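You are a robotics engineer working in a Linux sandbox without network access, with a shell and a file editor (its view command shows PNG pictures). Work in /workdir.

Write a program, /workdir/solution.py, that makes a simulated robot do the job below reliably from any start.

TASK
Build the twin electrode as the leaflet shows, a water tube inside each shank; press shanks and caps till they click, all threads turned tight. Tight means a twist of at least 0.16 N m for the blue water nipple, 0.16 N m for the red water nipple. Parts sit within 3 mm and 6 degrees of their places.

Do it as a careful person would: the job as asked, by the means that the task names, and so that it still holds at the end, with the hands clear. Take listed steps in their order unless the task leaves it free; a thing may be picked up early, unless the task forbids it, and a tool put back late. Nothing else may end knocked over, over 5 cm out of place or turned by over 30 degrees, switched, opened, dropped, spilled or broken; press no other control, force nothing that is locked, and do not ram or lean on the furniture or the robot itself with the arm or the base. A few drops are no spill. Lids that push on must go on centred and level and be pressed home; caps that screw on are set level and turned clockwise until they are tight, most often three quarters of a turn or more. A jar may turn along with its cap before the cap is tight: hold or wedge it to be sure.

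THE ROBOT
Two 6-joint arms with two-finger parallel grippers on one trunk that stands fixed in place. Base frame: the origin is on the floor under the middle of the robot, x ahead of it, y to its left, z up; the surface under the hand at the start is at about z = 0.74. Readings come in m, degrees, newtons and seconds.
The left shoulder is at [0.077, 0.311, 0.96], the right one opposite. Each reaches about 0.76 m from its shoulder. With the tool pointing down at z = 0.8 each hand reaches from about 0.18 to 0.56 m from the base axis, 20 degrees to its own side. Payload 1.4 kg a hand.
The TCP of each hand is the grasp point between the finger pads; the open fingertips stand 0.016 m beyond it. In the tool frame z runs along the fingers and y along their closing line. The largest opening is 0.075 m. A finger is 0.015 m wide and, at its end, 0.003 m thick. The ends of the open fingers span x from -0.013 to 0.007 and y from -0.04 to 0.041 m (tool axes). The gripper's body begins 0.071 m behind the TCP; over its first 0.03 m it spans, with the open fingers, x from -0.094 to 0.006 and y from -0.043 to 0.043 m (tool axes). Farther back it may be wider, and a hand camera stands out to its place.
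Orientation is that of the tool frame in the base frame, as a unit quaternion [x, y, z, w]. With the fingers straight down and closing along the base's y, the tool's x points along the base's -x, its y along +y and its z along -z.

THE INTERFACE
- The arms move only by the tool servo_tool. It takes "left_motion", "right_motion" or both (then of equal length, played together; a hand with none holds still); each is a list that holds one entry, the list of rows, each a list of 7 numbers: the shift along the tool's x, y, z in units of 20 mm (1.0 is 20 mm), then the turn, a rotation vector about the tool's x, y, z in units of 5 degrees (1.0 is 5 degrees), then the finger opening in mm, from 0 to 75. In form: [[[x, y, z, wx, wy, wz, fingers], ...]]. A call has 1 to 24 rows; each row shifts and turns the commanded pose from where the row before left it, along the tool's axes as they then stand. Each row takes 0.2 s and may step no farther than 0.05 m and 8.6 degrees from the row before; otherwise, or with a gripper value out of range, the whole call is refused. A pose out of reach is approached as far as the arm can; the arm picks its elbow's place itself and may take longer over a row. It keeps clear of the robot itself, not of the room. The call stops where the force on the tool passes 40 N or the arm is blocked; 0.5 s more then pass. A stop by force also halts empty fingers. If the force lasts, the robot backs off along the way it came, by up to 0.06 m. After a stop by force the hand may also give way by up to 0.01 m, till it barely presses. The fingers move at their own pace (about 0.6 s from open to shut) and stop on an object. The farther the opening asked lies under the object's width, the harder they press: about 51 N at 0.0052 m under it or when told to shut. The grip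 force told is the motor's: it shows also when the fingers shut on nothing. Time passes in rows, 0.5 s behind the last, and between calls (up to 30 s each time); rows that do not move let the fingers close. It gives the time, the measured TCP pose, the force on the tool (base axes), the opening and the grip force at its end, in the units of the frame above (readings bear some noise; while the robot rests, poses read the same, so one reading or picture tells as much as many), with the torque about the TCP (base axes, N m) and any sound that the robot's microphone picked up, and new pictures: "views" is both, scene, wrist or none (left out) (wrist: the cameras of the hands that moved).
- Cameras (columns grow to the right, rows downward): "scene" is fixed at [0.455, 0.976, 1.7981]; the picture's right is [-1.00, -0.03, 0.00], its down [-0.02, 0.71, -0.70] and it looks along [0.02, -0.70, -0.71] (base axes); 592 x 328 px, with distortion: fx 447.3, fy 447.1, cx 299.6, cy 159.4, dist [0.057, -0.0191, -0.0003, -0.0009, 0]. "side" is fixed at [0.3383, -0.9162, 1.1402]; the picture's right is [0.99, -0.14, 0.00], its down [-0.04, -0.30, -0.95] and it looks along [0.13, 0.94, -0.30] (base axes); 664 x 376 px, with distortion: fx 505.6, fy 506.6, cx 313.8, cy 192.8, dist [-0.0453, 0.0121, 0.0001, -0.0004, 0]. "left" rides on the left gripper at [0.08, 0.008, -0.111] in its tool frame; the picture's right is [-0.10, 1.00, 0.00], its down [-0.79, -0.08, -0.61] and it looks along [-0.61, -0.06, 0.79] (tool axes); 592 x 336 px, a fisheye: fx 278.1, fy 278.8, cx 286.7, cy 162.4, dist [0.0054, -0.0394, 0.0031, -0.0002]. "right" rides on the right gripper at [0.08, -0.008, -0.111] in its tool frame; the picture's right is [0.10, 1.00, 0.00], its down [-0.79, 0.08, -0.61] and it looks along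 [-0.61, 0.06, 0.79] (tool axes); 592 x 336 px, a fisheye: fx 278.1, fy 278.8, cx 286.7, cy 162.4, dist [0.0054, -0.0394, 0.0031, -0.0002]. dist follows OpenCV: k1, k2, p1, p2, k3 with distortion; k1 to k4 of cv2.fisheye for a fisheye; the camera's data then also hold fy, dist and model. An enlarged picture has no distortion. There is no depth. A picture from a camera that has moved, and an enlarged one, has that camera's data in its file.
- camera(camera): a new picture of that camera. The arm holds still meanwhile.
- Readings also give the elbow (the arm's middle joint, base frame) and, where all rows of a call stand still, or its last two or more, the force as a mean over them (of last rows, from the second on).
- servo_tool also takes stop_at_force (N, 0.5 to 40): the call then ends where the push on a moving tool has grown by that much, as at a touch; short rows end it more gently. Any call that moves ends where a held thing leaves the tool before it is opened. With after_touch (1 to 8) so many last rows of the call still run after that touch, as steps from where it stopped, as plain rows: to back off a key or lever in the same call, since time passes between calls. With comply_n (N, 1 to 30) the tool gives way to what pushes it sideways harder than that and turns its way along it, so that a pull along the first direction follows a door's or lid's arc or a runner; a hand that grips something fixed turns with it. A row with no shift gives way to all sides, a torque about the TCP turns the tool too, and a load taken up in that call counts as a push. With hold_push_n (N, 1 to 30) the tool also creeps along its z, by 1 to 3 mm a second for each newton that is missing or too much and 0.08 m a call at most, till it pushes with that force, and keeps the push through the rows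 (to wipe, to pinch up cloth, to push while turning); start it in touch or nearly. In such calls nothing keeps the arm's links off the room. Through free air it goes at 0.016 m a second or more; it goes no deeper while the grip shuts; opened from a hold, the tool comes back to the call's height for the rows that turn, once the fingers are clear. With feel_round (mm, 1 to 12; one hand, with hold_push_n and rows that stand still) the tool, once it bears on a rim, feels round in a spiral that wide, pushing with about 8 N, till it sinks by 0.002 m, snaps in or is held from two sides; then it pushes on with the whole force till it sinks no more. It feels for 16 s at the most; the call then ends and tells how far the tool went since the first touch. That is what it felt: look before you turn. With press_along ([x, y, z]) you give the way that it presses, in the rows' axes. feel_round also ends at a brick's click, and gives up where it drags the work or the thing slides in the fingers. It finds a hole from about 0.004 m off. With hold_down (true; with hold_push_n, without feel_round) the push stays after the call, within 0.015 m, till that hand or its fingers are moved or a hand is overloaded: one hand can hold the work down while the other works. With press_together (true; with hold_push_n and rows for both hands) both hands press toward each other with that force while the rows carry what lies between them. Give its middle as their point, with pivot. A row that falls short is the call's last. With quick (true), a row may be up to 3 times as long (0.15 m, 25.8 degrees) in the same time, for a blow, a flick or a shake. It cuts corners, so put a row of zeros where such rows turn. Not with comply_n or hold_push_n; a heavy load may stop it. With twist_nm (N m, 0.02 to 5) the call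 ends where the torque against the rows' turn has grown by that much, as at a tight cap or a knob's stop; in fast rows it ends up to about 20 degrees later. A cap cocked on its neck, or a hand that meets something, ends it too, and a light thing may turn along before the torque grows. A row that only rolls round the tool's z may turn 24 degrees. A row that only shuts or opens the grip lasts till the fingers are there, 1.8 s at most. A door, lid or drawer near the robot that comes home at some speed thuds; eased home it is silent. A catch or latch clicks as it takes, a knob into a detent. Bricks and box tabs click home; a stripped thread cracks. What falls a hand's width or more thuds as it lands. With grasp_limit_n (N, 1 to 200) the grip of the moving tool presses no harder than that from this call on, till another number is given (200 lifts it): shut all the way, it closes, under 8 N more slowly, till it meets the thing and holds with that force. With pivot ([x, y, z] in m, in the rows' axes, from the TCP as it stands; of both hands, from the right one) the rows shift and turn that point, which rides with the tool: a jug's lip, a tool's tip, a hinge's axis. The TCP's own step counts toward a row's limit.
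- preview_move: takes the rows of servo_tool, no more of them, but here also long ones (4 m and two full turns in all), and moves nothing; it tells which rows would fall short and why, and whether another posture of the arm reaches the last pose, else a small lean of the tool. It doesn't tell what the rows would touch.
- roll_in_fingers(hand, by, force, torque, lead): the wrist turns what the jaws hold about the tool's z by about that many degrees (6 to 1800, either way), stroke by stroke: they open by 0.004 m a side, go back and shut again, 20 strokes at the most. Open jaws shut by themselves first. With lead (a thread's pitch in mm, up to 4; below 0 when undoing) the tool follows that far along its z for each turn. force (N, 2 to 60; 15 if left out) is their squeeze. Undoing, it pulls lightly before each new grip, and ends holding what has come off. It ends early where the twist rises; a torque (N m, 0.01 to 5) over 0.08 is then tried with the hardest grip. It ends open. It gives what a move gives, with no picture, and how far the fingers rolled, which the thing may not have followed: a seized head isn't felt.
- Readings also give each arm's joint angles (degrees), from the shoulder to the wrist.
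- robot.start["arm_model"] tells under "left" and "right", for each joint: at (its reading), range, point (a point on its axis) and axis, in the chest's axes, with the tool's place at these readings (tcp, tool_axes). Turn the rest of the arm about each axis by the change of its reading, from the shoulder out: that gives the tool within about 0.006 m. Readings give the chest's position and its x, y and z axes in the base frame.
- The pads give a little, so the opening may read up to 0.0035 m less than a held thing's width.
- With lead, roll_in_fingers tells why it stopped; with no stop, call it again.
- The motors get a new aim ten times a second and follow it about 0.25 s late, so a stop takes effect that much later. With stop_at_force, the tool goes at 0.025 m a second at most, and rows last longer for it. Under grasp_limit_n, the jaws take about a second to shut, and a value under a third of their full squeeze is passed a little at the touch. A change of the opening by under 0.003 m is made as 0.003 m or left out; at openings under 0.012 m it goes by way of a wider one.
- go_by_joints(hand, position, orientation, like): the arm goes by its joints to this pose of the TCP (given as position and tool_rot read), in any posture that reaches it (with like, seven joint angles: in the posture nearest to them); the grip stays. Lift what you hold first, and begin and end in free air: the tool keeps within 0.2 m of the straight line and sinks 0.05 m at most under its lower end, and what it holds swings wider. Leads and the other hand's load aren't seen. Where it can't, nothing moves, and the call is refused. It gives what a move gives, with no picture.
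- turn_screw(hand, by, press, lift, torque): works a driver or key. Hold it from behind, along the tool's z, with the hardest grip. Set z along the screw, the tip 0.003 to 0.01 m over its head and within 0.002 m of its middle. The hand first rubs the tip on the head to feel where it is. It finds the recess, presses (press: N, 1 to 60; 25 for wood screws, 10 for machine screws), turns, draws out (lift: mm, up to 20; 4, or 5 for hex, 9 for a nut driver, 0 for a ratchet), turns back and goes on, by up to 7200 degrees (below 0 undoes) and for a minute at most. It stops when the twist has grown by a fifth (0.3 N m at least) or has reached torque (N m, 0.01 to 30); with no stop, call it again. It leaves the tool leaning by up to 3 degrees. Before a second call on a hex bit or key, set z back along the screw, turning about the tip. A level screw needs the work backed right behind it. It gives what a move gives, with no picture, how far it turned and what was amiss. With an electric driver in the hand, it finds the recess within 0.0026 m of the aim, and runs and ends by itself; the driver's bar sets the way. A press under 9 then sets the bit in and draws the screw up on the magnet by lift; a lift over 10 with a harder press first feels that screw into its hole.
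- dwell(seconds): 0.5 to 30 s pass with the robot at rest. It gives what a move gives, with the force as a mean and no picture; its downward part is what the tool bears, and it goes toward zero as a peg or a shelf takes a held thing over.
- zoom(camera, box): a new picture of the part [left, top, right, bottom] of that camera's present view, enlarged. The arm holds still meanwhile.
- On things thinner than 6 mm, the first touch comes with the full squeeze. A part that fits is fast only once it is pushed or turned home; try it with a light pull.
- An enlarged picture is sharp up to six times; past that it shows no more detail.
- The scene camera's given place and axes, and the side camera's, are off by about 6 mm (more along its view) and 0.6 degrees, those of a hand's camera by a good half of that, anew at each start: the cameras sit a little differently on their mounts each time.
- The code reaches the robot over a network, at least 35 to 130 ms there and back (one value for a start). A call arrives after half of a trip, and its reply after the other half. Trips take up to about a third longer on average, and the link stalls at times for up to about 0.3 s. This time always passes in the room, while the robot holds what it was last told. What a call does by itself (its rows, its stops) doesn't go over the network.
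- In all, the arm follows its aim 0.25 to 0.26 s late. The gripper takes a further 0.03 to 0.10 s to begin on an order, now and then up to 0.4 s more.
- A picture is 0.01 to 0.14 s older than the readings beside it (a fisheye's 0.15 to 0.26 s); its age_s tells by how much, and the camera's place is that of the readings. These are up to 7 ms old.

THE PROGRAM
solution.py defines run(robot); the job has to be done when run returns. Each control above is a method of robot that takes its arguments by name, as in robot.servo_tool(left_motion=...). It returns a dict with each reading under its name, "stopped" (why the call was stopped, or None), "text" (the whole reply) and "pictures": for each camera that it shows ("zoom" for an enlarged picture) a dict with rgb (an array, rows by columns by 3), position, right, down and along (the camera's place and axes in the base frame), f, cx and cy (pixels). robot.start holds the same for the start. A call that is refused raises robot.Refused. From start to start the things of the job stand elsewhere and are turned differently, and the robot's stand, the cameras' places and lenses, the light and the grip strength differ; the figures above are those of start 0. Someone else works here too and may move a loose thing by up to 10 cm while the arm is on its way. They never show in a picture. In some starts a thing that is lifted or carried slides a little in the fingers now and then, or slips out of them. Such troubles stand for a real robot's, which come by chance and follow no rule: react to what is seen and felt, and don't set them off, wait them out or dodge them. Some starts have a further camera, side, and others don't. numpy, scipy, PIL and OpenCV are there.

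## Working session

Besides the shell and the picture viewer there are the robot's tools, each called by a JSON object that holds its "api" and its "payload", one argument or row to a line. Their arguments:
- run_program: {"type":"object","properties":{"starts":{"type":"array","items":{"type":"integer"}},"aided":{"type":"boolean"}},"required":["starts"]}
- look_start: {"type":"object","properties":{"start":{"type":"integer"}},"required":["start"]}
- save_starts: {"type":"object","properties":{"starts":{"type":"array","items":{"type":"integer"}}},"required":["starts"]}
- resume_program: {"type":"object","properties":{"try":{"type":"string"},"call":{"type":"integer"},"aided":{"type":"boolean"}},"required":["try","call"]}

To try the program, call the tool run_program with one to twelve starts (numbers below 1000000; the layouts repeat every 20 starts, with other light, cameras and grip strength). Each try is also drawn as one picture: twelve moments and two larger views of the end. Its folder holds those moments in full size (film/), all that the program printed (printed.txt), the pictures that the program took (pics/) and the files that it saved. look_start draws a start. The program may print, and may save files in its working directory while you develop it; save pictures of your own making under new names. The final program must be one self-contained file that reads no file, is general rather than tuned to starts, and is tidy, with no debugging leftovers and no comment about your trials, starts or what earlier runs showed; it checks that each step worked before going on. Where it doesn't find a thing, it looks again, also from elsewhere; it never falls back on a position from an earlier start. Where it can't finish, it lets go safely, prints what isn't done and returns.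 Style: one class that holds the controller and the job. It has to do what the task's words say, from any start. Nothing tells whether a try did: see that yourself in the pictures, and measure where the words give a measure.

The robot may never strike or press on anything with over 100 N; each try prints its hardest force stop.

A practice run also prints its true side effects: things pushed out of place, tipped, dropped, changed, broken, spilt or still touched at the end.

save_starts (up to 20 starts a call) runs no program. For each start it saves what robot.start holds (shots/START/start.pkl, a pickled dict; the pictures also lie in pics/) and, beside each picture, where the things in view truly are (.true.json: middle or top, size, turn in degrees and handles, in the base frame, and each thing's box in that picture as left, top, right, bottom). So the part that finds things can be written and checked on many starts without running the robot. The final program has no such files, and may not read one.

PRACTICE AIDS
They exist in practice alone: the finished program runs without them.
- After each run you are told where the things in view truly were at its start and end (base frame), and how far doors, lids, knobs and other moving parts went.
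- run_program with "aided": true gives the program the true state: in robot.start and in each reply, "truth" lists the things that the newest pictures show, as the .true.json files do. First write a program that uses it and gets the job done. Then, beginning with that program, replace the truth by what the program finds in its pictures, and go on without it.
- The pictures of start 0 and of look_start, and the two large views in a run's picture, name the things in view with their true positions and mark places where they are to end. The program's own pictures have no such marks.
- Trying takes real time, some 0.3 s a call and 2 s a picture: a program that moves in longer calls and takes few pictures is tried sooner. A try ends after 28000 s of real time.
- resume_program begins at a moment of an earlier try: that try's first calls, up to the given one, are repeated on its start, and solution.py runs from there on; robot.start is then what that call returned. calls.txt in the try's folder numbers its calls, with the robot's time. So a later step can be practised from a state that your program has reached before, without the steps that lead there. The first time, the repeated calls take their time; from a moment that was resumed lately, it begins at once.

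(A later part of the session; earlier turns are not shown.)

```bash
cd /workdir; cat src/10_motion.py
```

```text
    # ------------------------------------------------------------------ kinematics

    @staticmethod
    def frames(arm, angles):
        """The frames of the six joints and of the tool."""
        frame, chain = pose(SHOULDERS[arm.name]), []
        for (shift, axis), angle in zip(JOINTS, angles):
            frame = frame @ pose(shift, np.eye(3)[axis] * angle)
            chain.append(frame)
        return chain + [frame @ pose(TCP)]

    def tool_at(self, arm, angles):
        return self.frames(arm, angles)[-1]

    @staticmethod
    def angles_for(arm, tool):
        """The joint angles for one or many tool poses; the elbow is straight where a pose lies too far away."""
        x, y, z = (tool[..., :3, 3] - tool[..., :3, :3] @ TCP - SHOULDERS[arm.name]).T
        swing = np.arctan2(y, x)
        cos, sin = np.cos(swing), np.sin(swing)
        across = cos * tool[..., 1, :].T - sin * tool[..., 0, :].T
        pitch = np.arctan2(cos * tool[..., 0, 2] + sin * tool[..., 1, 2], tool[..., 2, 2]) % (2 * np.pi)
        out, up = np.hypot(x, y) - 20 - 74 * np.sin(pitch), z - 74 * np.cos(pitch)
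        upper, fore = 264, math.hypot(60, 245)
        bend = np.arccos(np.clip((out ** 2 + up ** 2 - upper ** 2 - fore ** 2) / (2 * upper * fore), -1, 1))
        shoulder = np.arctan2(out, up) - np.arctan2(fore * np.sin(bend), upper + fore * np.cos(bend))
        elbow = bend + math.atan2(60, 245)
        return np.array([swing, shoulder, elbow, pitch - shoulder - elbow, -np.arcsin(np.clip(across[2], -1, 1)),
                         np.arctan2(across[0], across[1])]).T / RAD

    def slack(self, arm, tool):
        """How many degrees the joints stay inside their ranges at one or many true tool poses."""
        angles = self.angles_for(arm, tool)
        read = angles - arm.offsets
        return np.minimum(np.minimum(angles, read) - LOWEST, HIGHEST - np.maximum(angles, read)).min(axis=-1)

    # ------------------------------------------------------------------ moving

    def read(self, reply):
        """Takes in the readings of a reply. An arm's bias is what its camera has shown of their error at this spot."""
        self.reply = reply
        for name, arm in self.arms.items():
            arm.reading = pose(np.multiply(reply[name + '_position'], 1000) - TABLE)
            arm.reading[:3, :3] = Rotation.from_quat(reply[name + '_tool_rot']).as_matrix()
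            arm.angles = self.angles_for(arm, arm.reading) + arm.offsets
            arm.pose = pose(arm.bias) @ self.tool_at(arm, arm.angles)
            arm.width = reply[name + '_width'] * 1000
            arm.force, arm.moment = (np.array(reply[name + key]) for key in ('_ft_force', '_moment'))
            if arm.load:
                arm.load.pose = arm.pose @ arm.load.in_hand

    def send(self, arm, targets, **options):
        """Steps the tool through poses given as the robot reads them. Returns why it stopped early, or None.

        Fast joints would leave the true hand behind its readings, so steps that turn a joint far are divided.
        """
        way = [arm.aim, *targets]
        counts = np.abs(np.diff(self.angles_for(arm, np.array(way)), axis=0))[:, :3].max(axis=1) / 7
        targets = [step for a, b, count in zip(way, way[1:], counts) for step in self.between(a, b, 48, 8.4, count)]
        for first in range(0, len(targets), 24):
            way = [arm.aim, *targets[first:first + 24]]
            steps = [inverse(a) @ b for a, b in zip(way, way[1:])]
            rows = [[*(step[:3, 3] / 20).tolist(), *(turn_of(step) / 5).tolist(), float(arm.opening)] for step in steps]
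            self.read(self.robot.servo_tool(**{arm.name + '_motion': [rows]}, views='none', **options))
            arm.aim = way[-1]
            for sound in re.findall(r'\b(pop|snap|click)\b', self.reply['text']):
                self.popped = sound == 'pop'
            stop = self.reply['stopped'] or next((key for key in self.reply if 'out of reach' in key), None)
            if stop:
                arm.aim = arm.reading
                return stop
        return None

    def move(self, arm, targets, **options):
        """Like send, for a way that must not end early."""
        stop = self.send(arm, targets, **options)
        if stop:
            raise RuntimeError(f'the {arm.name} arm was stopped: {stop}')

    @staticmethod
    def between(start, end, stride, swing=8.0, least=1):
        """Poses along the straight way from start to end, without start."""
        shift, turn = end[:3, 3] - start[:3, 3], turn_of(inverse(start) @ end)
        count = math.ceil(max(np.linalg.norm(shift) / stride, np.linalg.norm(turn) / swing, least, 1))
        return [pose(shift * k / count) @ start @ pose(turn=turn * k / count) for k in range(1, count + 1)]

    def aim_for(self, arm, tool, push=0.0):
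        """The pose to ask for, so that the soft joints bear their load at a true pose and push down with a force."""
        angles, point = self.angles_for(arm, pose(-arm.bias) @ tool), apply(tool, (0, 0, 10))
        force = (0, 0, (arm.load.weight if arm.load else 0) - push)
        torques = [np.cross(frame[:3, axis], point - frame[:3, 3]) @ force
                   for frame, (_, axis) in zip(self.frames(arm, angles), JOINTS)]
        return self.tool_at(arm, angles - arm.offsets + arm.sag + torques / STIFFNESS)

    def glide(self, arm, tool, stride=10.0):
        """Moves the tool straight to a true pose."""
        self.move(arm, self.between(arm.aim, self.aim_for(arm, tool), stride))

    def settle(self, arm, tool, tolerance=0.5, tries=5, blocked=False):
        """Moves to a true pose nearby. A fading shake frees the joints from friction; what they miss is added.

        With blocked, something may hold the tool up, and its height is left as it comes.
        """
        for _ in range(tries):
            aim = self.aim_for(arm, tool)
            shakes = self.angles_for(arm, aim) + np.outer((0.5, -0.45, 0.4, -0.3, 0.2, -0.1, 0, 0), SHAKE)
            self.move(arm, self.between(arm.aim, aim, 6)[:-1] + [self.tool_at(arm, angles) for angles in shakes])
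            goal = pose((0, 0, blocked * (arm.pose[2, 3] - tool[2, 3]))) @ tool
            if np.linalg.norm((arm.pose - goal)[:3, 3] * (1, 1, 0.5)) < tolerance:
                break
            arm.sag = arm.sag + 0.7 * (self.angles_for(arm, pose(-arm.bias) @ goal) - arm.angles)

    def settle_free(self, arm, tool):
        """Settles an empty hand in free air. What it misses there is the drift of the summed steps."""
        self.settle(arm, tool, 1.2, 3)
        arm.aim, arm.sag = self.tool_at(arm, self.angles_for(arm, arm.aim) - arm.sag), np.zeros(6)

    def relax(self, arm):
        """Aims where the tool is, so that it presses no more."""
        self.send(arm, self.between(arm.aim, self.aim_for(arm, arm.pose), 10))

    def grip(self, arm, opening, **options):
        """Sets the fingers and waits until they are there."""
        arm.opening = min(75.0, opening)
        self.move(arm, [arm.aim] * 2, **options)

    def sweep(self, arm, start, end, stride=40.0, swing=8.0):
        """Joint angles along the way on which all joints turn evenly from start to end, without start."""
        count = 1
        while True:
            way = np.linspace(start, end, count + 1)
            tools = [self.tool_at(arm, angles) for angles in way]
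            steps = [inverse(a) @ b for a, b in zip(tools, tools[1:])]
            over = max(np.abs(way[1] - way[0])[:3].max() / 6.9, *(np.linalg.norm(step[:3, 3]) / stride for step in steps),
                       *(np.linalg.norm(turn_of(step)) / swing for step in steps))
            if over <= 1:
                return list(way[1:])
            count = math.ceil(count * over)

    def raised(self, arm, tool, height):
        """Joint angles with the tool at least this high, and drawn in as far as that needs."""
        inward = unit(np.r_[np.subtract(SHOULDERS[arm.name], tool[:3, 3])[:2], 0])
        for pull in (0, 20, 50, 100, -50, -100):
            lifted = pose(inward * pull + (0, 0, height - tool[2, 3])) @ tool
            if height > tool[2, 3] and self.slack(arm, lifted) > -2:
                return self.angles_for(arm, lifted)
        return self.angles_for(arm, tool)

    def route(self, arm, tool, margin):
        """The corners of a low way to a true pose that keeps a margin to everything, or None."""
        room, opening, known = self.obstacles(arm), max(arm.width, arm.opening), {}

        def free(place):
            return self.clearance(room, place, opening, arm.load, arm)

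        ends = [(place[:3, 3], free(place) - 2) for place in (arm.pose, tool)]

        def clear(place):
            allowed = [gap + 0.15 * max(0, np.linalg.norm(place[:3, 3] - at) - 30) for at, gap in ends]
            return free(place) >= min(margin, *allowed)

        def passable(start, end):
            key = *start, *end
            if key not in known:
                known[key] = all(clear(self.tool_at(arm, angles)) for angles in self.sweep(arm, start, end, 12, 5))
            return known[key]

        home = self.angles_for(arm, self.rest_pose(arm))
        for detour, height, *backs in itertools.product(([], [home]), (0, 70, 110, 150, 190, 230, 280), (0, 50), (0, 50)):
            first, last = (place @ pose((0, 0, -back)) for place, back in zip((arm.pose, tool), backs))
            if all(self.slack(arm, place) > 0 for place, back in zip((first, last), backs) if back):
                corners = [arm.angles, self.angles_for(arm, first), self.raised(arm, first, height), *detour,
                           self.raised(arm, last, height), self.angles_for(arm, last), self.angles_for(arm, tool)]
                legs = [(a, b) for a, b in zip(corners, corners[1:]) if np.abs(a - b).max() > 0.01]
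                if all(passable(*leg) for leg in legs):
                    return [end for _, end in legs]
        return None

    def travel(self, arm, tool):
        """Takes the tool to a true pose, round whatever is in the way; the other arm makes room if it must."""
        other = self.other(arm)
        corners = self.route(arm, tool, 18) if self.apart(arm, tool, self.arm_balls(other, other.angles)) > 10 else None
        if corners is None and not other.load:
            self.rest(other)
        for margin in (18, 10, 3):
            corners = self.route(arm, tool, margin) if corners is None else corners
        if corners is None:
            raise RuntimeError(f'the {arm.name} arm finds no free way')
        arm.sag, arm.bias = np.zeros(6), np.zeros(3)
        aims = [arm.aim] + [self.aim_for(arm, self.tool_at(arm, corner)) for corner in corners]
        corners = [self.angles_for(arm, aim) for aim in aims]
        self.move(arm, [self.tool_at(arm, step) for a, b in zip(corners, corners[1:]) for step in self.sweep(arm, a, b)])

    def other(self, arm):
        return self.arms[HANDS[arm.name == 'left']]

    @staticmethod
    def rest_pose(arm):
        side = 1 if arm.name == 'left' else -1
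        return leaning((250, side * 370, 260), side * 20, 0)

    def resting(self, arm):
        return np.linalg.norm(arm.pose[:3, 3] - self.rest_pose(arm)[:3, 3]) < 30

    def rest(self, arm):
        if not self.resting(arm):
            self.travel(arm, self.rest_pose(arm))

    # ------------------------------------------------------------------ keeping clear

    def things(self):
        """All things whose place is known."""
        things = self.holder, self.trunk, self.leaflet, *self.blocks, *self.parts
        return [thing for thing in things if thing.pose is not None]

    def arm_balls(self, arm, angles):
        """Balls (x, y, z, radius) that enclose the arm from the elbow to the fingertips."""
        chain = self.frames(arm, angles)
        balls = [(2, (0, 0, 0), 55), (2, (-55, 0, 70), 45), (2, (-60, 0, 150), 45), (3, (0, 0, 0), 55),
                 (4, (0, 0, 0), 45), (4, (-65, 0, 0), 48), (6, (-44, 0, -125), 40), (6, (-44, 0, -65), 72),
                 (6, (-12, 0, -15), 48), (6, (30, 0, -120), 22), (6, (87, 0, -120), 28)]
        return np.array([[*apply(chain[link], centre), radius] for link, centre, radius in balls])

    def obstacles(self, arm, without=()):
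        """What an arm has to keep clear of."""
        things = [thing for thing in self.things() if thing is not arm.load and not any(thing is t for t in without)]
        other = self.other(arm)
        return Record(points=np.vstack([apply(thing.pose, thing.shape.skin) for thing in things]),
                      large=[(inverse(thing.pose), thing.shape) for thing in things if thing.shape.radius > 60],
                      balls=self.arm_balls(other, other.angles))

    @staticmethod
    def distance(shape, points):
        """About how far the nearest of some points lies outside a shape, up to 40."""
        points = points[np.linalg.norm(points - shape.centre, axis=1) < shape.radius + 40]
        if not len(points):
            return 40.0
        heights = points @ shape.planes[:, :3].T + shape.planes[:, 3]
        return min(40.0, np.maximum.reduceat(heights, shape.starts, axis=1).min())

    def gap(self, room, shape, place):
        """How near a shape at a pose comes to the table and the obstacles."""
        skin = apply(place, shape.skin)
        return min((skin[:, 2] + shape.spare).min(), self.distance(shape, apply(inverse(place), room.points)),
                   *(self.distance(large, apply(back, skin)) for back, large in room.large))

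    def clearance(self, room, tool, opening, load=None, arm=None):
        """How near the hand comes to anything; with load also the held part, with arm also to the other arm."""
        gap = self.gap(room, self.hand_shape(opening), tool)
        if load:
            gap = min(gap, self.gap(room, load.shape, tool @ load.in_hand))
        return min(gap, self.apart(arm, tool, room.balls)) if arm else gap

    def apart(self, arm, tool, others):
        """How near an arm with its tool at a pose comes to the balls of the other arm."""
        balls = self.arm_balls(arm, self.angles_for(arm, tool))
        return (np.linalg.norm(balls[:, None, :3] - others[:, :3], axis=2) - balls[:, 3:] - others[:, 3]).min() - 10
```

```bash
cd /workdir; cat src/20_see.py src/25_calibrate.py
```

```text
    # ------------------------------------------------------------------ pictures

    @staticmethod
    def given_pose(picture):
        left, _, right = np.linalg.svd(np.array([picture['right'], picture['down'], picture['along']], float).T)
        given = pose(np.multiply(picture['position'], 1000) - TABLE)
        given[:3, :3] = left @ right
        return given

    def camera_pose(self, name, tool=None):
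        """Where a camera truly is; for a hand's camera, with the tool at this pose or as it stands."""
        camera = self.cameras[name]
        if tool is None:
            tool = self.arms[name].pose if name in HANDS else pose()
        return tool @ camera.mount @ pose(camera.error[:3], camera.error[3:])

    def through_lens(self, name, points):
        """The pixels of a camera's plain picture for points in its frame."""
        lens = self.cameras[name].lens
        matrix = np.array([[lens['f'], 0, lens['cx']], [0, lens.get('fy', lens['f']), lens['cy']], [0, 0, 1.0]])
        project = cv2.fisheye.projectPoints if lens.get('model') == 'fisheye' else cv2.projectPoints
        terms = np.array(lens.get('dist', np.zeros(4)), float)
        return project(np.array(points, float).reshape(-1, 1, 3), np.zeros(3), np.zeros(3), matrix, terms)[0][:, 0]

    def look(self, name, target, radius):
        """An enlarged picture of the ball with this radius round a target."""
        point = apply(inverse(self.camera_pose(name)), target)
        point[2] = max(point[2], 0.3 * np.linalg.norm(point))
        lens = self.cameras[name].lens
        size = np.array(lens['rgb'].shape[1::-1])
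        half = max(lens['f'] * radius / np.linalg.norm(point), 50 if name in HANDS else size[1] / 12)
        half = min(half, size[1] / 2) * (np.ones(2) if name in HANDS else size / size[1])
        middle = np.clip(self.through_lens(name, point)[0], half, size - half)
        reply = self.robot.zoom(camera=name, box=[int(edge) for edge in (*(middle - half), *(middle + half))])
        return self.view_of(name, reply['pictures']['zoom'])

    def view_of(self, name, picture):
        """A picture with its camera's best known pose and with the hands as they stand in it."""
        angles = None
        if name in HANDS:
            angles = self.angles_for(self.arms[name], self.given_pose(picture) @ inverse(self.cameras[name].mount))
        tools = {hand: pose(arm.bias) @ self.tool_at(arm, angles + arm.offsets) if hand == name else arm.pose
                 for hand, arm in self.arms.items()}
        lab = cv2.cvtColor(picture['rgb'].astype(np.float32) / 255, cv2.COLOR_RGB2Lab) * np.float32([0.8, 1, 1])
        return Record(camera=name, rgb=picture['rgb'], lab=cv2.GaussianBlur(lab, (0, 0), 0.8), f=picture['f'],
                      centre=np.array([picture['cx'], picture['cy']]), angles=angles,
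                      pose=self.camera_pose(name, tools.get(name)),
                      hands=[Record(shape=self.hand_shape(self.arms[hand].width), pose=tools[hand]) for hand in HANDS],
                      balls=np.vstack([self.arm_balls(arm, arm.angles)[:6] for arm in self.arms.values()]))

    @staticmethod
    def pixels(view, points):
        """Where points of the world lie in a view."""
        seen = apply(inverse(view.pose), points)
        return seen[..., :2] / np.maximum(seen[..., 2:], 1.0) * view.f + view.centre

    @staticmethod
    def on_level(view, pixels, height):
        """The points at a height that some pixels of a view show."""
        flat = (np.asarray(pixels, float) - view.centre) / view.f
        rays = np.concatenate([flat, np.ones_like(flat[..., :1])], axis=-1) @ view.pose[:3, :3].T
        return view.pose[:3, 3] + rays * (height - view.pose[2, 3]) / np.minimum(rays[..., 2:], -1e-3)

    @staticmethod
    def behind(eye, points, thing, margin):
        """Which points a thing, grown by a margin, hides from an eye."""
        back, shape = inverse(thing.pose), thing.shape
        eye, points = apply(back, eye), apply(back, points)
        near = np.linalg.norm(np.cross(unit(points - eye), shape.centre - eye), axis=1) < shape.radius + margin + 1
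        hidden = np.zeros(len(points), bool)
        if near.any():
            height = points[near] @ shape.planes[:, :3].T + shape.planes[:, 3] - margin
            rise = (eye - points[near]) @ shape.planes[:, :3].T
            crossing = -height / np.where(np.abs(rise) < 1e-9, 1e-9, rise)
            enters = np.maximum.reduceat(np.where(rise < 0, crossing, 0), shape.starts, axis=1)
            leaves = np.minimum.reduceat(np.where(rise < 0, 1, crossing), shape.starts, axis=1)
            hidden[near] = ((np.maximum(enters, 0) < leaves) & (leaves < 1)).any(axis=1)
        return hidden

    def in_sight(self, eye, points, hands, balls, things):
        """Which points an eye sees past the hands, the arms and some things."""
        rays = points - eye
        along = np.clip((balls[:, :3] - eye) @ rays.T / (rays ** 2).sum(1), 0, 1)
        seen = (np.linalg.norm(eye + along[..., None] * rays - balls[:, None, :3], axis=2) > balls[:, 3:]).all(axis=0)
        for hand in hands:
            seen &= ~self.behind(eye, points, hand, 0.8)
        for thing in things:
            seen &= ~self.behind(eye, points, thing, -0.3)
        return seen

    def edges(self, view, thing):
        """The points of a thing's edges that a view shows, with their pixels and the normals there."""
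        shape, eye = thing.shape, view.pose[:3, 3]
        facing = (shape.normals * (apply(inverse(thing.pose), eye) - shape.points)[:, None]).sum(2) > 0
        index = np.flatnonzero(shape.sharp & ((facing[:, 0] != facing[:, 1]) | shape.crease & facing.any(axis=1)))
        points = apply(thing.pose, shape.points[index])
        pixels = self.pixels(view, points)
        keep = ((pixels > 3) & (pixels < np.array(view.lab.shape[1::-1]) - 4)).all(axis=1)
        if keep.any():
            hands, others = ([item for item in items if item is not thing] for items in (view.hands, self.things()))
            keep[keep] = self.in_sight(eye, points[keep], hands, view.balls, [thing] + others)
        index, points, pixels = index[keep], points[keep], pixels[keep]
        along = unit(self.pixels(view, points + 0.1 * shape.tangents[index] @ thing.pose[:3, :3].T) - pixels)
        return shape.points[index], pixels, along[:, ::-1] * (-1, 1)

    @staticmethod
    def search(view, pixels, normals, reach, turns, scales=(1,)):
        """Shifts and turns an outline to where the picture has most edges of the same directions."""
        step = 4 if reach > 30 else 2
        small = cv2.resize(view.lab, None, fx=1 / step, fy=1 / step, interpolation=cv2.INTER_AREA)
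        dx, dy = (cv2.Sobel(small, cv2.CV_32F, *order) / 8 for order in ((1, 0), (0, 1)))
        xx, yy, xy = (dx * dx).sum(2), (dy * dy).sum(2), (dx * dy).sum(2)
        strength, direction = 1 - 3 / (np.sqrt(xx + yy) + 3), 0.5 * np.arctan2(2 * xy, xx - yy)
        span = int(reach / step)
        maps = [np.pad(cv2.GaussianBlur(strength * np.cos(direction - k * np.pi / 12) ** 8, (0, 0), 1.0), 2 * span + 1,
                       constant_values=0.1) for k in range(12)]
        middle, best, found = pixels.mean(0), -1, pixels
        for turn, scale in itertools.product(turns, scales):
            moved = (pixels - middle) @ pose(turn=(0, 0, turn))[:2, :2].T * scale + middle
            bins = np.round((np.arctan2(normals[:, 1], normals[:, 0]) + turn * RAD) * 12 / np.pi).astype(int) % 12
            cells = np.clip(np.round((moved + 0.5) / step - 0.5), -span, np.add(small.shape[1::-1], span - 1))
            score = sum(maps[k][y:y + 2 * span + 1, x:x + 2 * span + 1]
                        for k, (x, y) in zip(bins, cells.astype(int) + span + 1))
            if score.max() > best:
                best = score.max()
                found = moved + step * (np.array(np.unravel_index(score.argmax(), score.shape))[::-1] - span)
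        return found

    @staticmethod
    def match(view, pixels, normals, reach):
        """For each pixel the best edge within reach along its normal, and how clear that edge is (0 to 1)."""
        step = 0.5 if reach < 8 else 1.0
        offsets = np.arange(-reach - 1, reach + 1.01, step)
        line = pixels[:, None] + offsets[:, None] * normals[:, None]
        profile = sum(cv2.remap(view.lab, (line + side * normals[:, None, ::-1] * (1, -1)).astype(np.float32), None,
                                cv2.INTER_LINEAR, borderMode=cv2.BORDER_REPLICATE) for side in (-1.5, 0, 1.5)) / 3
        slope = np.linalg.norm(profile[:, 2:] - profile[:, :-2], axis=2) / (2 * step)
        before, peak, after, offsets = slope[:, :-2], slope[:, 1:-1], slope[:, 2:], offsets[2:-2]
        merit = ((peak >= before) & (peak > after)) * peak / (peak + 3) * np.exp(-0.5 * (offsets / reach) ** 2)
        at = np.arange(len(pixels)), merit.argmax(1)
        curve = np.minimum(before[at] - 2 * peak[at] + after[at], -1e-6)
        shift = offsets[at[1]] + step * np.clip(0.5 * (before[at] - after[at]) / curve, -1, 1)
        return pixels + shift[:, None] * normals, (merit[at] > 0) * np.clip((peak[at] - 0.6) / 2.5, 0, 1)

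    def adjust(self, loose, links):
        """Moves views and things, each held back by its spread, so that points come to lie on their pixel lines."""
        column = {id(item): slice(6 * k, 6 * k + 6) for k, item in enumerate(loose)}
        spread = np.concatenate([item.spread for item in loose])
        for _ in range(4):
            matrix, pull = np.diag(spread ** -2.0), np.concatenate([item.moved for item in loose]) / spread ** 2
            for view, thing, points, normals, targets, weights, scale in links:
                relative = inverse(view.pose) @ thing.pose
                seen = apply(relative, points)
                flat = seen[:, :2] / seen[:, 2:]
                miss = ((flat * view.f + view.centre - targets) * normals).sum(1)
                slope = view.f / seen[:, 2:] * np.c_[normals, -(normals * flat).sum(1)]
                rows = np.zeros((len(points), len(spread)))
                if id(view) in column:
                    rows[:, column[id(view)]] = -np.c_[slope, np.cross(seen, slope) * RAD]
                if id(thing) in column:
                    local = slope @ relative[:3, :3]
                    rows[:, column[id(thing)]] = np.c_[local, np.cross(points - thing.shape.centre, local) * RAD]
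                trust = weights / (scale * (1 + (miss / scale) ** 2)) ** 2
                matrix += rows.T @ (rows * trust[:, None])
                pull += rows.T @ (trust * miss)
            change = np.linalg.solve(matrix, pull)
            for item in loose:
                item.moved = item.moved - change[column[id(item)]]
                pivot = item.shape.centre if hasattr(item, 'shape') else np.zeros(3)
                item.pose = item.guess @ about(pivot, item.moved[:3], item.moved[3:])

    @staticmethod
    def loosen(item, shift, turn):
        """Lets a view or a thing move from its present pose, by about so much along and about its own axes."""
        item.guess, item.moved = item.pose, np.zeros(6)
        item.spread = np.r_[np.ones(3) * shift, np.ones(3) * turn]
        return item

    def snap(self, loose, views, thing, reach, turns, scales=(1,)):
        """Brings a thing's outline roughly onto its picture in each view; reach is in mm."""
        links = []
        for view in views:
            points, pixels, normals = self.edges(view, thing)
            if len(points) >= 8:
                every = slice(None, None, 1 + len(points) // 200)
                points, pixels, normals = points[every], pixels[every], normals[every]
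                span = reach * view.f / np.linalg.norm(apply(thing.pose, points.mean(0)) - view.pose[:3, 3])
                found = self.search(view, pixels, normals, min(span, 140), turns, scales)
                links += [(view, thing, points, np.tile(axis, (len(points), 1)), found, 8, 40) for axis in np.eye(2)]
        self.adjust(loose, links)

    def refine(self, loose, views, things, reaches=(10, 6, 4, 3, 2)):
        """Fits the things' edges to the pictures. Returns, by view and thing, the share of edge points that fit."""
        shares = np.zeros((len(views), len(things)))
        for reach in reaches:
            links = []
            for at in np.ndindex(shares.shape):
                view, thing = views[at[0]], things[at[1]]
                points, pixels, normals = self.edges(view, thing)
                if len(points):
                    slop = 0.3 * view.f / np.linalg.norm(apply(thing.pose, points.mean(0)) - view.pose[:3, 3])
                    targets, weights = self.match(view, pixels, normals, reach + slop)
                    links.append((view, thing, points, normals, targets, weights, (reach + slop) / 2 + 0.3))
                    fits = np.abs(((targets - pixels) * normals).sum(1)) < 0.8 + slop
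                    shares[at] = weights[fits].sum() / max(len(points), 12)
            self.adjust(loose, links)
        return shares

    def best_fit(self, loose, views, things, reach):
        """Fits things from where they are and after rough searches for the first. Returns the best fit's shares."""
        start, options = [(item.moved, item.pose) for item in loose], []
        for wide in (0, 1, 2.5):
            for item, state in zip(loose, start):
                item.moved, item.pose = state
            if wide:
                self.snap(loose[:1], views, things[0], reach * wide, np.arange(-2, 3) * 4 * wide)
            shares = self.refine(loose, views, things, (14, 10, 6, 4, 3, 2))[:, 0]
            merit = shares.mean() - 0.015 * np.linalg.norm(loose[0].moved[:3])
            options.append((merit, shares, [(item.moved, item.pose) for item in loose]))
            if merit > 0.85 - 0.2 * wide:
                break
        _, shares, states = max(options, key=lambda option: option[0])
        for item, state in zip(loose, states):
            item.moved, item.pose = state
        return shares
    # ------------------------------------------------------------------ the holder as a yardstick

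    def viewpoint(self, arm, target, heading, dip, distance, off_axis=22):
        """The tool pose whose camera sees a target from a distance, looking along heading and dip (0 is down)."""
        tool = leaning((0, 0, 0), heading, dip - off_axis)
        eye = target - leaning((0, 0, 0), heading, dip)[:3, 2] * distance
        return pose(eye - self.camera_pose(arm.name, tool)[:3, 3]) @ tool

    def outward(self, arm, place):
        """The heading from an arm's shoulder to a place."""
        return bearing(np.subtract(place, SHOULDERS[arm.name]))

    def find_holder(self):
        """Finds the holder with a fixed camera or else, looking round, with a hand's camera."""
        if any(self.spot_holder(name) for name in self.cameras if name not in HANDS):
            return
        for heading, arm in itertools.product((-25, 15, -55, 45), self.arms.values()):
            side = 1 if arm.name == 'left' else -1
            self.travel(arm, pose(SHOULDERS[arm.name], (0, 0, side * heading)) @ leaning((290, 0, 70), 0, 25))
            self.grip(arm, 75)
            if self.spot_holder(arm.name):
                return
        raise RuntimeError('the holder is not found')

    def spot_holder(self, name):
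        """Looks for the orange block in the whole view of a camera. Returns whether it is there."""
        view = self.look(name, apply(self.camera_pose(name), (0, 0, 100)), 1000)
        grid = np.stack(np.meshgrid(np.arange(100, 900, 4), np.arange(-700, 800, 4), 46), axis=-1)[:, :, 0]
        plan = cv2.remap(view.lab, self.pixels(view, grid).astype(np.float32), None, cv2.INTER_LINEAR)
        orange = ((plan[..., 1] > 12) & (plan[..., 2] > 10)).astype(np.float32)
        x, y = np.mgrid[-160:161:4, -160:161:4][::-1]
        best, found = 0, None
        for yaw in range(-90, 90, 4):
            across = np.abs(x * math.cos(yaw * RAD) + y * math.sin(yaw * RAD))
            along = np.abs(y * math.cos(yaw * RAD) - x * math.sin(yaw * RAD))
            inner, outer = (across < 30) & (along < 115), (across < 55) & (along < 140)
            score = cv2.filter2D(orange, -1, np.float32(inner / inner.sum() - (outer & ~inner) / (outer & ~inner).sum()))
            if score.max() > best:
                best, found = score.max(), pose(grid.reshape(-1, 3)[score.argmax()] * (1, 1, 0), (0, 0, yaw))
        if best < 0.4:
            return False
        self.holder.pose = found @ pose(turn=(0, 0, 180 * (found[:2, 0] @ found[:2, 3] < 0)))
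        view = self.look(name, apply(found, (0, 0, 30)), 150)
        loose = [self.loosen(self.holder, (15, 15, 0.01), (0.01, 0.01, 5)), self.loosen(view, 3, 0.1 + 2 * (name in HANDS))]
        self.snap(loose, [view], self.holder, 30, (-6, -3, 0, 3, 6))
        if self.refine(loose, [view], [self.holder], (12, 8, 5, 3, 2))[0, 0] < 0.4:
            self.holder.pose = None
        return self.holder.pose is not None

    def find_leaflet(self, view):
        """Finds the leaflet, which leans behind the holder, by its border against the green table."""
        green = cv2.GaussianBlur(np.float32(self.bare(self.colours(view.rgb))), (0, 0), 0.7)
        lower = [(0, y, 0, 1, 0) for y in range(-200, 201, 20)]
        sides = [(0.58 * z, 212 * side, z, 0, -side) for z in range(10, 160, 10) for side in (-1, 1)]
        border = np.array(lower + sides)
        inward = border[:, 3:] @ np.array([(5, 0, 8.6), (0, 10, 0)])
        shifts = np.array(list(itertools.product(range(70, 320, 6), range(-250, 251, 8), [0])))[:, None]
        best, found = 0.3, None
        for yaw in range(-21, 22, 3):
            outside, inside = (cv2.remap(green, np.float32(self.pixels(view, apply(self.holder.pose, points + shifts))), None,
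                                         cv2.INTER_LINEAR) for points in
                               apply(pose(turn=(0, 0, yaw)), [border[:, :3] - inward, border[:, :3] + inward]))
            score = (outside - inside).mean(axis=1)
            if score.max() > best:
                best, found = score.max(), self.holder.pose @ pose(shifts[score.argmax(), 0], (0, 0, yaw))
        self.leaflet.pose = found
        if found is not None:
            self.refine([self.loosen(self.leaflet, (8, 8, 0.01), (0.01, 0.01, 3))], [view], [self.leaflet], (5, 3, 2))

    def sight_holder(self, name, reach):
        """Takes a picture of the holder and learns from it where the camera truly is. Returns whether that worked."""
        view = self.look(name, apply(self.holder.pose, (0, 0, 30)), 150)
        guess, best, found = view.pose, 0, None
        for scale in (1, 0.95, 1.05):
            view.pose = guess
            loose = [self.loosen(view, 10, 3)]
            self.snap(loose, [view], self.holder, reach, (-6, -3, 0, 3, 6), (scale,))
            self.snap(loose, [view], self.holder, 10, (-1, 0, 1), (0.98, 1, 1.02))
            share = self.refine(loose, [view], [self.holder], (16, 12, 8, 5, 3, 2))[0, 0]
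            if share > best:
                best, found = share, view.pose
            if best > 0.75:
                break
        if best < 0.5:
            return False
        self.sightings.append(Record(camera=name, angles=view.angles, relative=inverse(self.holder.pose) @ found))
        if name in HANDS:
            view.pose = guess
            self.sight_fingers(view)
        self.calibrate()
        return True

    def sight_fingers(self, view):
        """Learns from the outline of the open fingers where the TCP lies before the hand's camera."""
        hand, guess = view.hands[HANDS.index(view.camera)], view.pose
        for scale in (1, 0.97, 1.03, 0.94, 1.06):
            view.pose = guess
            loose = [self.loosen(view, 4, 0.3)]
            self.snap(loose, [view], hand, 9, (0,), (scale - 0.01, scale + 0.01))
            if len(self.edges(view, hand)[0]) > 90 and self.refine(loose, [view], [hand])[0, 0] > 0.7:
                self.cameras[view.camera].tcps.append(apply(inverse(view.pose), hand.pose[:3, 3]))
                return

    def calibrate(self):
        """Finds the holder's pose, the joints' offsets and the cameras' errors that explain all sightings."""
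        arms, cameras = list(self.arms.values()), [self.cameras[name] for name in HANDS]
        spread = np.r_[[100, 100, 30], [1.0, 1.0, 1.5, 2.5, 2.5, 2.5] * 2, [3, 3, 3, 0.35, 0.35, 0.35] * 2]
        centre = self.holder.pose

        def misses(values):
            self.holder.pose = centre @ pose((*values[:2], 0), (0, 0, values[2]))
            result = [values / spread]
            for arm, camera, offsets, error in zip(arms, cameras, *values[3:].reshape(2, 2, 6)):
                arm.offsets, camera.error = offsets.copy(), error.copy()
                if camera.tcps:
                    tcp = inverse(self.camera_pose(arm.name, pose()))[:3, 3]
                    result.append((tcp - np.median(camera.tcps, axis=0)) / 0.4)
                for sighting in [sighting for sighting in self.sightings if sighting.camera == arm.name]:
                    eye = self.camera_pose(arm.name, self.tool_at(arm, sighting.angles + arm.offsets))
                    miss = inverse(self.holder.pose) @ eye @ inverse(sighting.relative)
                    near = np.r_[miss[:3, 3] / 1.0, turn_of(miss) / 0.3]
                    result.append(near / (1 + (near @ near) / 16) ** 0.25)
            return np.concatenate(result)

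        values = np.r_[0, 0, 0, np.ravel([arm.offsets for arm in arms]), np.ravel([camera.error for camera in cameras])]
        misses(least_squares(misses, values, x_scale=spread, ftol=1e-4, max_nfev=15).x)
        for sighting in self.sightings:
            if sighting.camera not in HANDS:
                self.cameras[sighting.camera].mount = self.holder.pose @ sighting.relative
        for arm in arms:
            arm.angles = self.angles_for(arm, arm.reading) + arm.offsets
            arm.pose = self.tool_at(arm, arm.angles)

    def calibrate_arm(self, arm):
        """Looks at the holder from several sides, to learn how the arm's readings differ from the truth."""
        good = 0
        for turn, dip in ((0, 50), (35, 40), (25, 72), (-25, 70), (-35, 40), (0, 25), (15, 55), (-15, 55), (0, 62)):
            target = apply(self.holder.pose, (0, 0, 30))
            for less, distance in itertools.product((1, 0.6, 0.3), (300, 340, 390, 450, 520, 600)):
                tool = self.viewpoint(arm, target, self.outward(arm, target) + turn * less, dip, distance)
                if (tool[2, 3] > 150 and self.slack(arm, tool) > 2 and self.camera_pose(arm.name, tool)[2, 3] > 165
                        and self.clearance(self.obstacles(arm), tool, 75, arm=arm) > 35):
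                    self.travel(arm, tool)
                    self.grip(arm, 75)
                    good += self.sight_holder(arm.name, 25 if good > 1 else 70)
                    break
            if good >= 6 and self.cameras[arm.name].tcps:
                break
        if good < 3:
            raise RuntimeError(f'the {arm.name} camera does not make out the holder')
        self.rest(arm)
```

```bash
cd /workdir; cat src/30_find.py src/35_locate.py
```

```text
    # ------------------------------------------------------------------ finding the loose things

    @staticmethod
    def colours(rgb):
        """For each colour of the job, how well each pixel fits it. The green table sets the white balance."""
        logs = np.log(cv2.GaussianBlur(rgb.astype(np.float32), (0, 0), 0.7) + 8)
        green = (logs[..., 1] > logs[..., 0] + 0.15) & (logs[..., 1] > logs[..., 2] + 0.03)
        logs -= np.median(logs[green], axis=0) if green.mean() > 0.03 else np.float32([4.65, 4.99, 4.79])
        tones = np.dstack([logs[..., 0] - logs[..., 1], logs[..., 2] - logs[..., 1], logs[..., 1]])
        return {name: sum(np.exp(-0.5 * (((tones - np.float32(mean)) / np.float32(spread)) ** 2).sum(2))
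                          / np.float32(16 * np.prod(spread) * len(shades)) for mean, spread in shades)
                for name, shades in SHADES.items()}

    @staticmethod
    def bare(fits):
        """The pixels that show the bare table."""
        return fits['table'] > 0.5 * sum(fit for name, fit in fits.items() if name != 'table') + 0.01

    def paint(self, view, shape, place, canvas, corner=(0, 0)):
        """Fills what a shape covers in a view, each piece with its number from 1 on."""
        pieces = [apply(place, corners) for _, corners in shape.pieces]
        depths = [apply(inverse(view.pose), corners)[:, 2] for corners in pieces]
        for index in np.argsort([-depth.mean() for depth in depths]):
            points = pieces[index]
            if depths[index].min() < 15:
                points = apply(place, shape.points[shape.piece == index])
                points = points[apply(inverse(view.pose), points)[:, 2] > 15]
            if len(points):
                outline = cv2.convexHull(np.int32((self.pixels(view, points) - corner) * 4))
                cv2.fillConvexPoly(canvas, outline, int(index) + 1, shift=2)
        return canvas

    def evidence(self, view):
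        """A reduced copy of a view, with maps of how much each pixel speaks for each colour of a loose thing."""
        height, width = view.rgb.shape[:2]
        middle = self.on_level(view, (width / 2, height / 2), 0)
        grain = min(np.linalg.norm(middle - view.pose[:3, 3]), 1500) / view.f
        scale = min(1.0, grain / 0.7)
        rgb = cv2.resize(view.rgb, None, fx=scale, fy=scale, interpolation=cv2.INTER_AREA)
        small = Record(pose=view.pose, f=view.f * scale, centre=(view.centre + 0.5) * scale - 0.5, grain=grain / scale)
        fits = self.colours(rgb)
        veiled, fixed = np.zeros((2, *rgb.shape[:2]), np.uint8)
        for hand in view.hands:
            self.paint(small, hand.shape, hand.pose, veiled)
        for ball in view.balls:
            depth = apply(inverse(view.pose), ball[:3])[2]
            if depth > 2 * ball[3]:
                cv2.circle(veiled, np.int32(self.pixels(small, ball[:3])), int(ball[3] * small.f / depth), 1, -1)
        for thing in self.things():
            if getattr(thing, 'state', None) != 'loose':
                self.paint(small, thing.shape, thing.pose, fixed)
        small.veiled, small.fixed = (cv2.dilate(mask, np.ones((5, 5))) > 0 for mask in (veiled, fixed))
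        small.table, small.maps = self.bare(fits), {}
        for name, fit in fits.items():
            rival = fits['table'] + 0.15 * np.max([other for key, other in fits.items() if key != name], axis=0)
            weight = np.clip(np.log((fit + 0.02) / (rival + 0.02)), -1.5, 2.0)
            small.maps[name] = np.float32(np.where(small.veiled, 0, np.where(small.fixed, -0.1, weight)))
        return small

    @staticmethod
    def resting_pose(part, place, heading, tilt):
        """A part's pose on the table with its middle over a place, its axis swung by tilt toward heading."""
        turn = pose(turn=(0, 0, heading)) @ pose(turn=(0, tilt, 0))
        lowest = min(apply(turn, corners)[:, 2].min() for _, corners in part.shape.pieces)
        return pose((*(place - apply(turn, part.shape.centre))[:2], -lowest)) @ turn

    def try_pose(self, small, part, place, slide):
        """Slides a part's picture by up to slide pixels to where the colours speak for it most."""
        outline = self.pixels(small, apply(place, part.shape.skin))
        corner = np.floor(outline.min(0)).astype(int) - 1
        size = np.ceil(outline.max(0)).astype(int) + 2 - corner
        if size.max() > 600:
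            return Record(part=part, pose=place, score=0.0)
        labels = self.paint(small, part.shape, place, np.zeros(size[::-1], np.uint8), corner)
        names = [colour for colour, _ in part.shape.pieces]
        shift = np.float32([[1, 0, slide[0] - corner[0]], [0, 1, slide[1] - corner[1]]])
        score = sum(cv2.matchTemplate(cv2.warpAffine(small.maps[name], shift, size + 2 * slide, flags=cv2.INTER_NEAREST),
                                      np.float32([0] + [n == name for n in names])[labels], cv2.TM_CCORR)
                    for name in sorted(set(names)))
        step = np.array(np.unravel_index(score.argmax(), score.shape))[::-1] - slide
        middle = apply(place, part.shape.centre)
        moved = self.on_level(small, self.pixels(small, middle) + step, middle[2]) - middle
        return Record(part=part, pose=pose(moved) @ place, score=float(score.max()))

    def candidates(self, small, part, known):
        """The best pose of a part at each patch of its colour; known keeps what was worked out before."""
        patches = cv2.morphologyEx(np.uint8(small.maps[part.colour] > 0.7), cv2.MORPH_OPEN, np.ones((3, 3)))
        patches = cv2.morphologyEx(patches, cv2.MORPH_CLOSE, np.ones((3, 3)))
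        for left, top, width, height, area in cv2.connectedComponentsWithStats(patches)[2][1:]:
            key = part.model, part.tilts, left, top, width, height, area
            if key not in known:
                known[key] = Record(score=0.0)
                place = self.on_level(small, (left + width / 2, top + height / 2), part.width / 2)
                pixel = np.linalg.norm(place - small.pose[:3, 3]) / small.f
                around = np.s_[max(0, top - 10):top + height + 10, max(0, left - 10):left + width + 10]
                if (0.08 < area * pixel ** 2 / part.area < 8 and small.table[around].mean() > 0.08
                        and min(np.linalg.norm(place - shoulder) for shoulder in SHOULDERS.values()) < 850):
                    slide = np.int32(np.maximum((width, height), part.shape.radius / pixel) * 0.55)
                    step = min(15, round(400 / part.shape.radius))
                    for tilt in part.tilts:
                        for heading in range(0, 360 if tilt % 180 else 180 if part.kind == 'block' else 1, step):
                            option = self.try_pose(small, part, self.resting_pose(part, place, heading, tilt), slide)
                            option.score *= 1 if tilt == part.tilts[0] else 0.88
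                            known[key] = max(known[key], option, key=lambda option: option.score)
                    for _ in range(3 * (part.shape.radius > 30 and known[key].score > 0)):
                        centre = apply(known[key].pose, part.shape.centre)
                        known[key] = max((self.try_pose(small, part, about(centre, turn=(0, 0, turn)) @ known[key].pose,
                                                        slide // 3) for turn in (-4, 0, 4)), key=lambda option: option.score)
            yield known[key]

    def detect(self, small):
        """The loose things in a view: always the one that explains most of what is still unexplained."""
        models = {(part.model, part.tilts): part for part in self.blocks + self.parts
                  if part.state == 'loose' and part.tilts}
        found, known = [], {}
        for _ in range(20):
            options = [option for part in models.values() for option in self.candidates(small, part, known)]
            best = max(options, key=lambda option: option.score, default=None)
            if best is None or best.score * small.grain ** 2 < 60:
                break
            covered = self.judge(small, best)
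            best.score = 0.0
            if best.plausible:
                found.append(best)
                small.fixed |= covered
                for weights in small.maps.values():
                    weights[covered] = -0.1
        return [item for item in found if item.quality > 0.3]

    def judge(self, small, option):
        """Rates a pose by how well it is filled, set off from the table and in full view; returns what it covers."""
        margin = 30
        size = np.add(small.table.shape, 2 * margin)
        labels = self.paint(small, option.part.shape, option.pose, np.zeros(size, np.uint8), (-margin, -margin))
        distance = cv2.distanceTransform(np.uint8(labels == 0), cv2.DIST_L2, 3) * small.grain
        open_view, table, fixed = (np.pad(mask, margin) for mask in (~small.veiled, small.table, small.fixed))
        body, rim = labels > 0, (distance > 2.5) & (distance < 7)
        shown = (body & open_view & ~fixed).sum()
        filled = option.score / max(shown, 1)
        apart = (rim & table).sum() / max((rim & open_view & ~fixed).sum(), 1)
        whole = open_view[distance < 3].mean() > (0.8 if option.part.kind == 'block' else 0.97)
        option.plausible = filled > 0.6 and apart > 0.55
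        option.quality = option.plausible * whole * min(filled, 1.5) * (shown / body.sum()) ** 2
        return (distance < 2.5)[margin:-margin, margin:-margin]

    # ------------------------------------------------------------------ keeping track of the loose things

    def shown(self, view, points):
        """Which points lie in a view, with nothing before them."""
        pixels = self.pixels(view, points)
        inside = ((pixels > 0) & (pixels < np.array(view.rgb.shape[1::-1]))).all(axis=1)
        large = [thing for thing in self.things() if thing.shape.radius > 60]
        return inside & self.in_sight(view.pose[:3, 3], points, view.hands, view.balls, large)

    @staticmethod
    def merit(view, points):
        """How much a view counts at some points: the nearer and steeper, the more."""
        ways = view.pose[:3, 3] - points
        return 500 * ways[..., 2] / (ways ** 2).sum(-1)

    def note_find(self, part, place, weight):
        self.finds.append(Record(part=part, pose=place, centre=apply(place, part.shape.centre), weight=weight))

    def learn(self, view):
        """Adds what a view shows to the finds. Older finds in it fade, or go where the table is bare now."""
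        small = self.evidence(view)
        for find in self.finds:
            spot = np.minimum(find.centre, (np.inf, np.inf, 12)) + turned((0, 3), (0, 7), (0, find.part.width / 2), sides=8)
            if self.shown(view, spot + (0, 0, 10)).all():
                bare = cv2.remap(np.float32(small.table), np.float32([self.pixels(small, spot)]), None, cv2.INTER_NEAREST)
                find.weight *= 0.6 * (bare.mean() < 0.8)
        self.finds = [find for find in self.finds if find.weight]
        for thing in self.blocks + self.parts:
            thing.pose = None if thing.state == 'loose' else thing.pose
        for find in self.detect(small):
            part, options = find.part, []
            for shift in (0, -15, 15, -30, 30) if part.kind == 'block' else (0,):
                part.pose = find.pose @ pose((0, shift, 0))
                options.append((self.fit_resting(part, [view], 5)[0], part.pose))
            share, part.pose = max(options, key=lambda option: option[0])
            weight = find.quality * share * self.merit(view, part.pose[:3, 3])
            self.note_find(part, part.pose, weight)
            if part.kind == 'block':
                self.learn_tube(view, part, weight)
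            part.pose = None
        seen = np.all([self.shown(view, self.ground + step) for step in ring(14, 0, sides=4)], axis=0)
        self.unseen = self.unseen * np.exp(-2 * seen * self.merit(view, self.ground))
        self.assign()

    def learn_tube(self, view, block, weight):
        """Tells by its height which water tube stands in the middle of a block."""
        foot, options = block.pose @ pose((0, 0, 4)), []
        if not self.shown(view, apply(foot, [(0, 0, 25), (0, 0, 65), (0, 0, 92)])).all():
            return
        for tube in [part for part in self.parts if not part.tilts]:
            tube.pose = foot
            options.append(((self.fit_resting(tube, [view], 2)[0] - 0.55) * (tube.length - 17), tube, tube.pose))
            tube.pose = None
        score, tube, place = max(options, key=lambda option: option[0], default=(0, None, None))
        if score > -8 and tube:
            self.note_find(tube, place, weight * (1 if score > 0 else 0.3))

    def assign(self):
        """Gives each loose thing the place at which the finds speak most for it."""
        def together(a, b):
            reach = max(16, a.part.shape.radius * (a.part.model == b.part.model))
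            return np.linalg.norm(a.centre - b.centre) < reach and (a.part.kind == 'block') == (b.part.kind == 'block')

        finds, loose = self.finds, [thing for thing in self.blocks + self.parts if thing.state == 'loose']
        for find in finds:
            find.support = sum(other.weight for other in finds if other.part.model == find.part.model and together(find, other))
        chosen = {thing.model: [] for thing in self.blocks + self.parts}
        while finds:
            best = max(finds, key=lambda find: find.support + find.weight)
            model = best.part.model
            wanted = len(chosen[model]) < sum(thing.model == model for thing in loose)
            chosen[model] += [best] * wanted
            finds = [find for find in finds if not (together(find, best) and (wanted or find.part.model == model))]
        for twins in chosen.values():
            twins.sort(key=lambda find: find.centre @ self.holder.pose[:3, 1])
        for thing in loose:
            find = chosen[thing.model].pop() if chosen[thing.model] else Record(pose=None, support=0.0)
            thing.pose, thing.support = find.pose, find.support

    def forget(self, part):
        """Drops the finds of a part at its place."""
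        centre = apply(part.pose, part.shape.centre)
        self.finds = [find for find in self.finds if np.linalg.norm(find.centre - centre) > (
            part.shape.radius + 10 if find.part.model == part.model else 16 * (find.part.kind != 'block'))]

    def watch_by_hand(self, points, radius, earlier=(), hidden=None, dips=(12, 25, 38, 50, 62)):
        """Posts the hand whose camera sees some points best, from elsewhere than in earlier views. Returns its arm."""
        target, options = points.mean(axis=0), []
        for arm, turn, dip, distance in itertools.product(self.arms.values(), range(-80, 81, 20), dips,
                                                          radius + np.array([130, 180, 240, 310, 400])):
            tool = self.viewpoint(arm, target, self.outward(arm, target) + turn, dip, distance, 20)
            eye = self.camera_pose(arm.name, tool)[:3, 3]
            alike = sum(max(0, unit(eye - target) @ unit(view.pose[:3, 3] - target)) ** 8 for view in earlier)
            way = np.linalg.norm(tool[:3, 3] - arm.pose[:3, 3])
            cost = self.strain(arm, tool) + distance / 120 + (dip / 40) ** 2 + 5 * alike + way / 600
            if tool[2, 3] > 115 and cost < math.inf and not arm.load:
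                options.append((cost, arm, tool, eye))
        rooms = {name: self.obstacles(arm) for name, arm in self.arms.items()}
        things, best = [thing for thing in self.things() if thing is not hidden], Record(cost=math.inf)
        for cost, arm, tool, eye in sorted(options, key=lambda option: option[0]):
            if cost < best.cost:
                cost += 10 * (1 - self.in_sight(eye, points, [], np.zeros((0, 4)), things).mean())
            if cost < best.cost and self.clearance(rooms[arm.name], tool, 75) > 28:
                best = Record(cost=cost, arm=arm, tool=tool)
        if best.cost == math.inf:
            return None
        self.travel(best.arm, best.tool)
        self.grip(best.arm, 75)
        return best.arm

    def near_view(self, points, radius, earlier=(), hidden=None):
        """A picture of some points from a hand's camera or, if none gets near them, from the scene camera."""
        arm = self.watch_by_hand(points, radius, earlier, hidden)
        return self.look(arm.name if arm else 'scene', points.mean(axis=0), radius)

    def mark_unseen(self, near=None):
        """Counts all of the table within reach as not yet looked at, most of all near a place."""
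        ground = apply(self.holder.pose, list(itertools.product(range(-390, 301, 30), range(-600, 601, 30), [8])))
        reach = np.min([np.linalg.norm(ground - shoulder, axis=1) for shoulder in SHOULDERS.values()], axis=0)
        fixed = [thing for thing in (self.holder, self.leaflet) if thing.pose is not None]
        ground = ground[(reach < 780) & (ground[:, 0] > 175)]
        self.ground = ground[self.in_sight(np.array([400, 0, 1e5]), ground, [], np.zeros((0, 4)), fixed)]
        distance = np.linalg.norm(self.ground - (self.holder.pose[:3, 3] if near is None else near), axis=1)
        self.unseen = 1 / (1 + (distance / (350 if near is None else 110)) ** 2)

    def seek(self, things, looks):
        """Looks at the least seen parts of the table until some things are surely found."""
        near, views = np.linalg.norm(self.ground[:, None] - self.ground, axis=2) < 95, []
        while min(thing.support for thing in things) < 0.45 and len(views) < looks:
            patch = near[(near @ self.unseen ** 2).argmax()]
            views.append(self.near_view(self.ground[patch & (self.unseen > self.unseen[patch].max() / 3)], 140, views))
            self.unseen[patch] *= 0.5
            self.learn(views[-1])
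            if len(views) % 3 == 0:
                self.learn(self.look('scene', self.ground[patch].mean(axis=0), 150))

    def fit_resting(self, part, views, reach):
        """Fits a part that rests on the table to some views. Returns the share of its edges that fit in each."""
        up = np.abs(part.pose[2, :3])
        loose = [self.loosen(part, 4 - 3.5 * up, (0.5 + 200 / part.length * up) * (1, 1, 0) + (0, 0, part.spin))]
        self.snap(loose, views[:1], part, reach, (-8, -4, 0, 4, 8))
        loose += [self.loosen(Record(**vars(view)), 2, 0.3) for view in views[1:]]
        self.snap(loose[1:], loose[1:], part, reach, (0,)) if views[1:] else None
        return self.refine(loose, views[:1] + loose[1:], [part])[:, 0]

    def identify(self, part, views):
        """Tries all ways in which a part may rest at its place. Returns how well the best fits, and its lead."""
        centre, heading, options = apply(part.pose, part.shape.centre), bearing(part.pose[:3, 2]), []
        turns = (0, 180) if part.length > 60 else range(0, 360, 24)
        places = [self.resting_pose(part, centre, heading + turn, tilt) for tilt in part.tilts
                  for turn in (turns if tilt % 180 else [0])]
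        for part.pose in places or [part.pose]:
            options.append((self.fit_resting(part, views, 6).mean(), part.pose))
        share, part.pose = max(options, key=lambda option: option[0])
        cosines = [place[:3, 2] @ part.pose[:3, 2] for _, place in options]
        both_ways = part.kind in ('tube', 'sleeve')
        return share, share - max([0] + [other for (other, _), cosine in zip(options, cosines)
                                         if (abs(cosine) if both_ways else cosine) < 0.85])

    def locate(self, part):
        """Finds a loose part and makes sure from near by how it lies."""
        views, centre = [], None
        for _ in range(9):
            if part.pose is None:
                self.mark_unseen(centre)
                self.seek([part], 24)
            if part.pose is None:
                part.tilts, part.fallen = part.tilts + part.fallen, ()
                raise RuntimeError(f'the {part.name} is not found')
            centre = apply(part.pose, part.shape.centre)
            skin = apply(part.pose, part.shape.skin)
            views = [self.near_view(skin[skin[:, 2] > (3 if part.tilts else 22)][::4], 105, views, part), *views]
            self.learn(views[0])
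            if part.pose is None or np.linalg.norm(apply(part.pose, part.shape.centre) - centre) > 45:
                views = []
                continue
            share, lead = self.identify(part, views)
            if share > 0.5 and lead > (0.12, 0.06, 0)[len(views) - 1]:
                return
            if len(views) == 3:
                self.forget(part)
                self.assign()
                views = []
        raise RuntimeError(f'the {part.name} is not made out')
```

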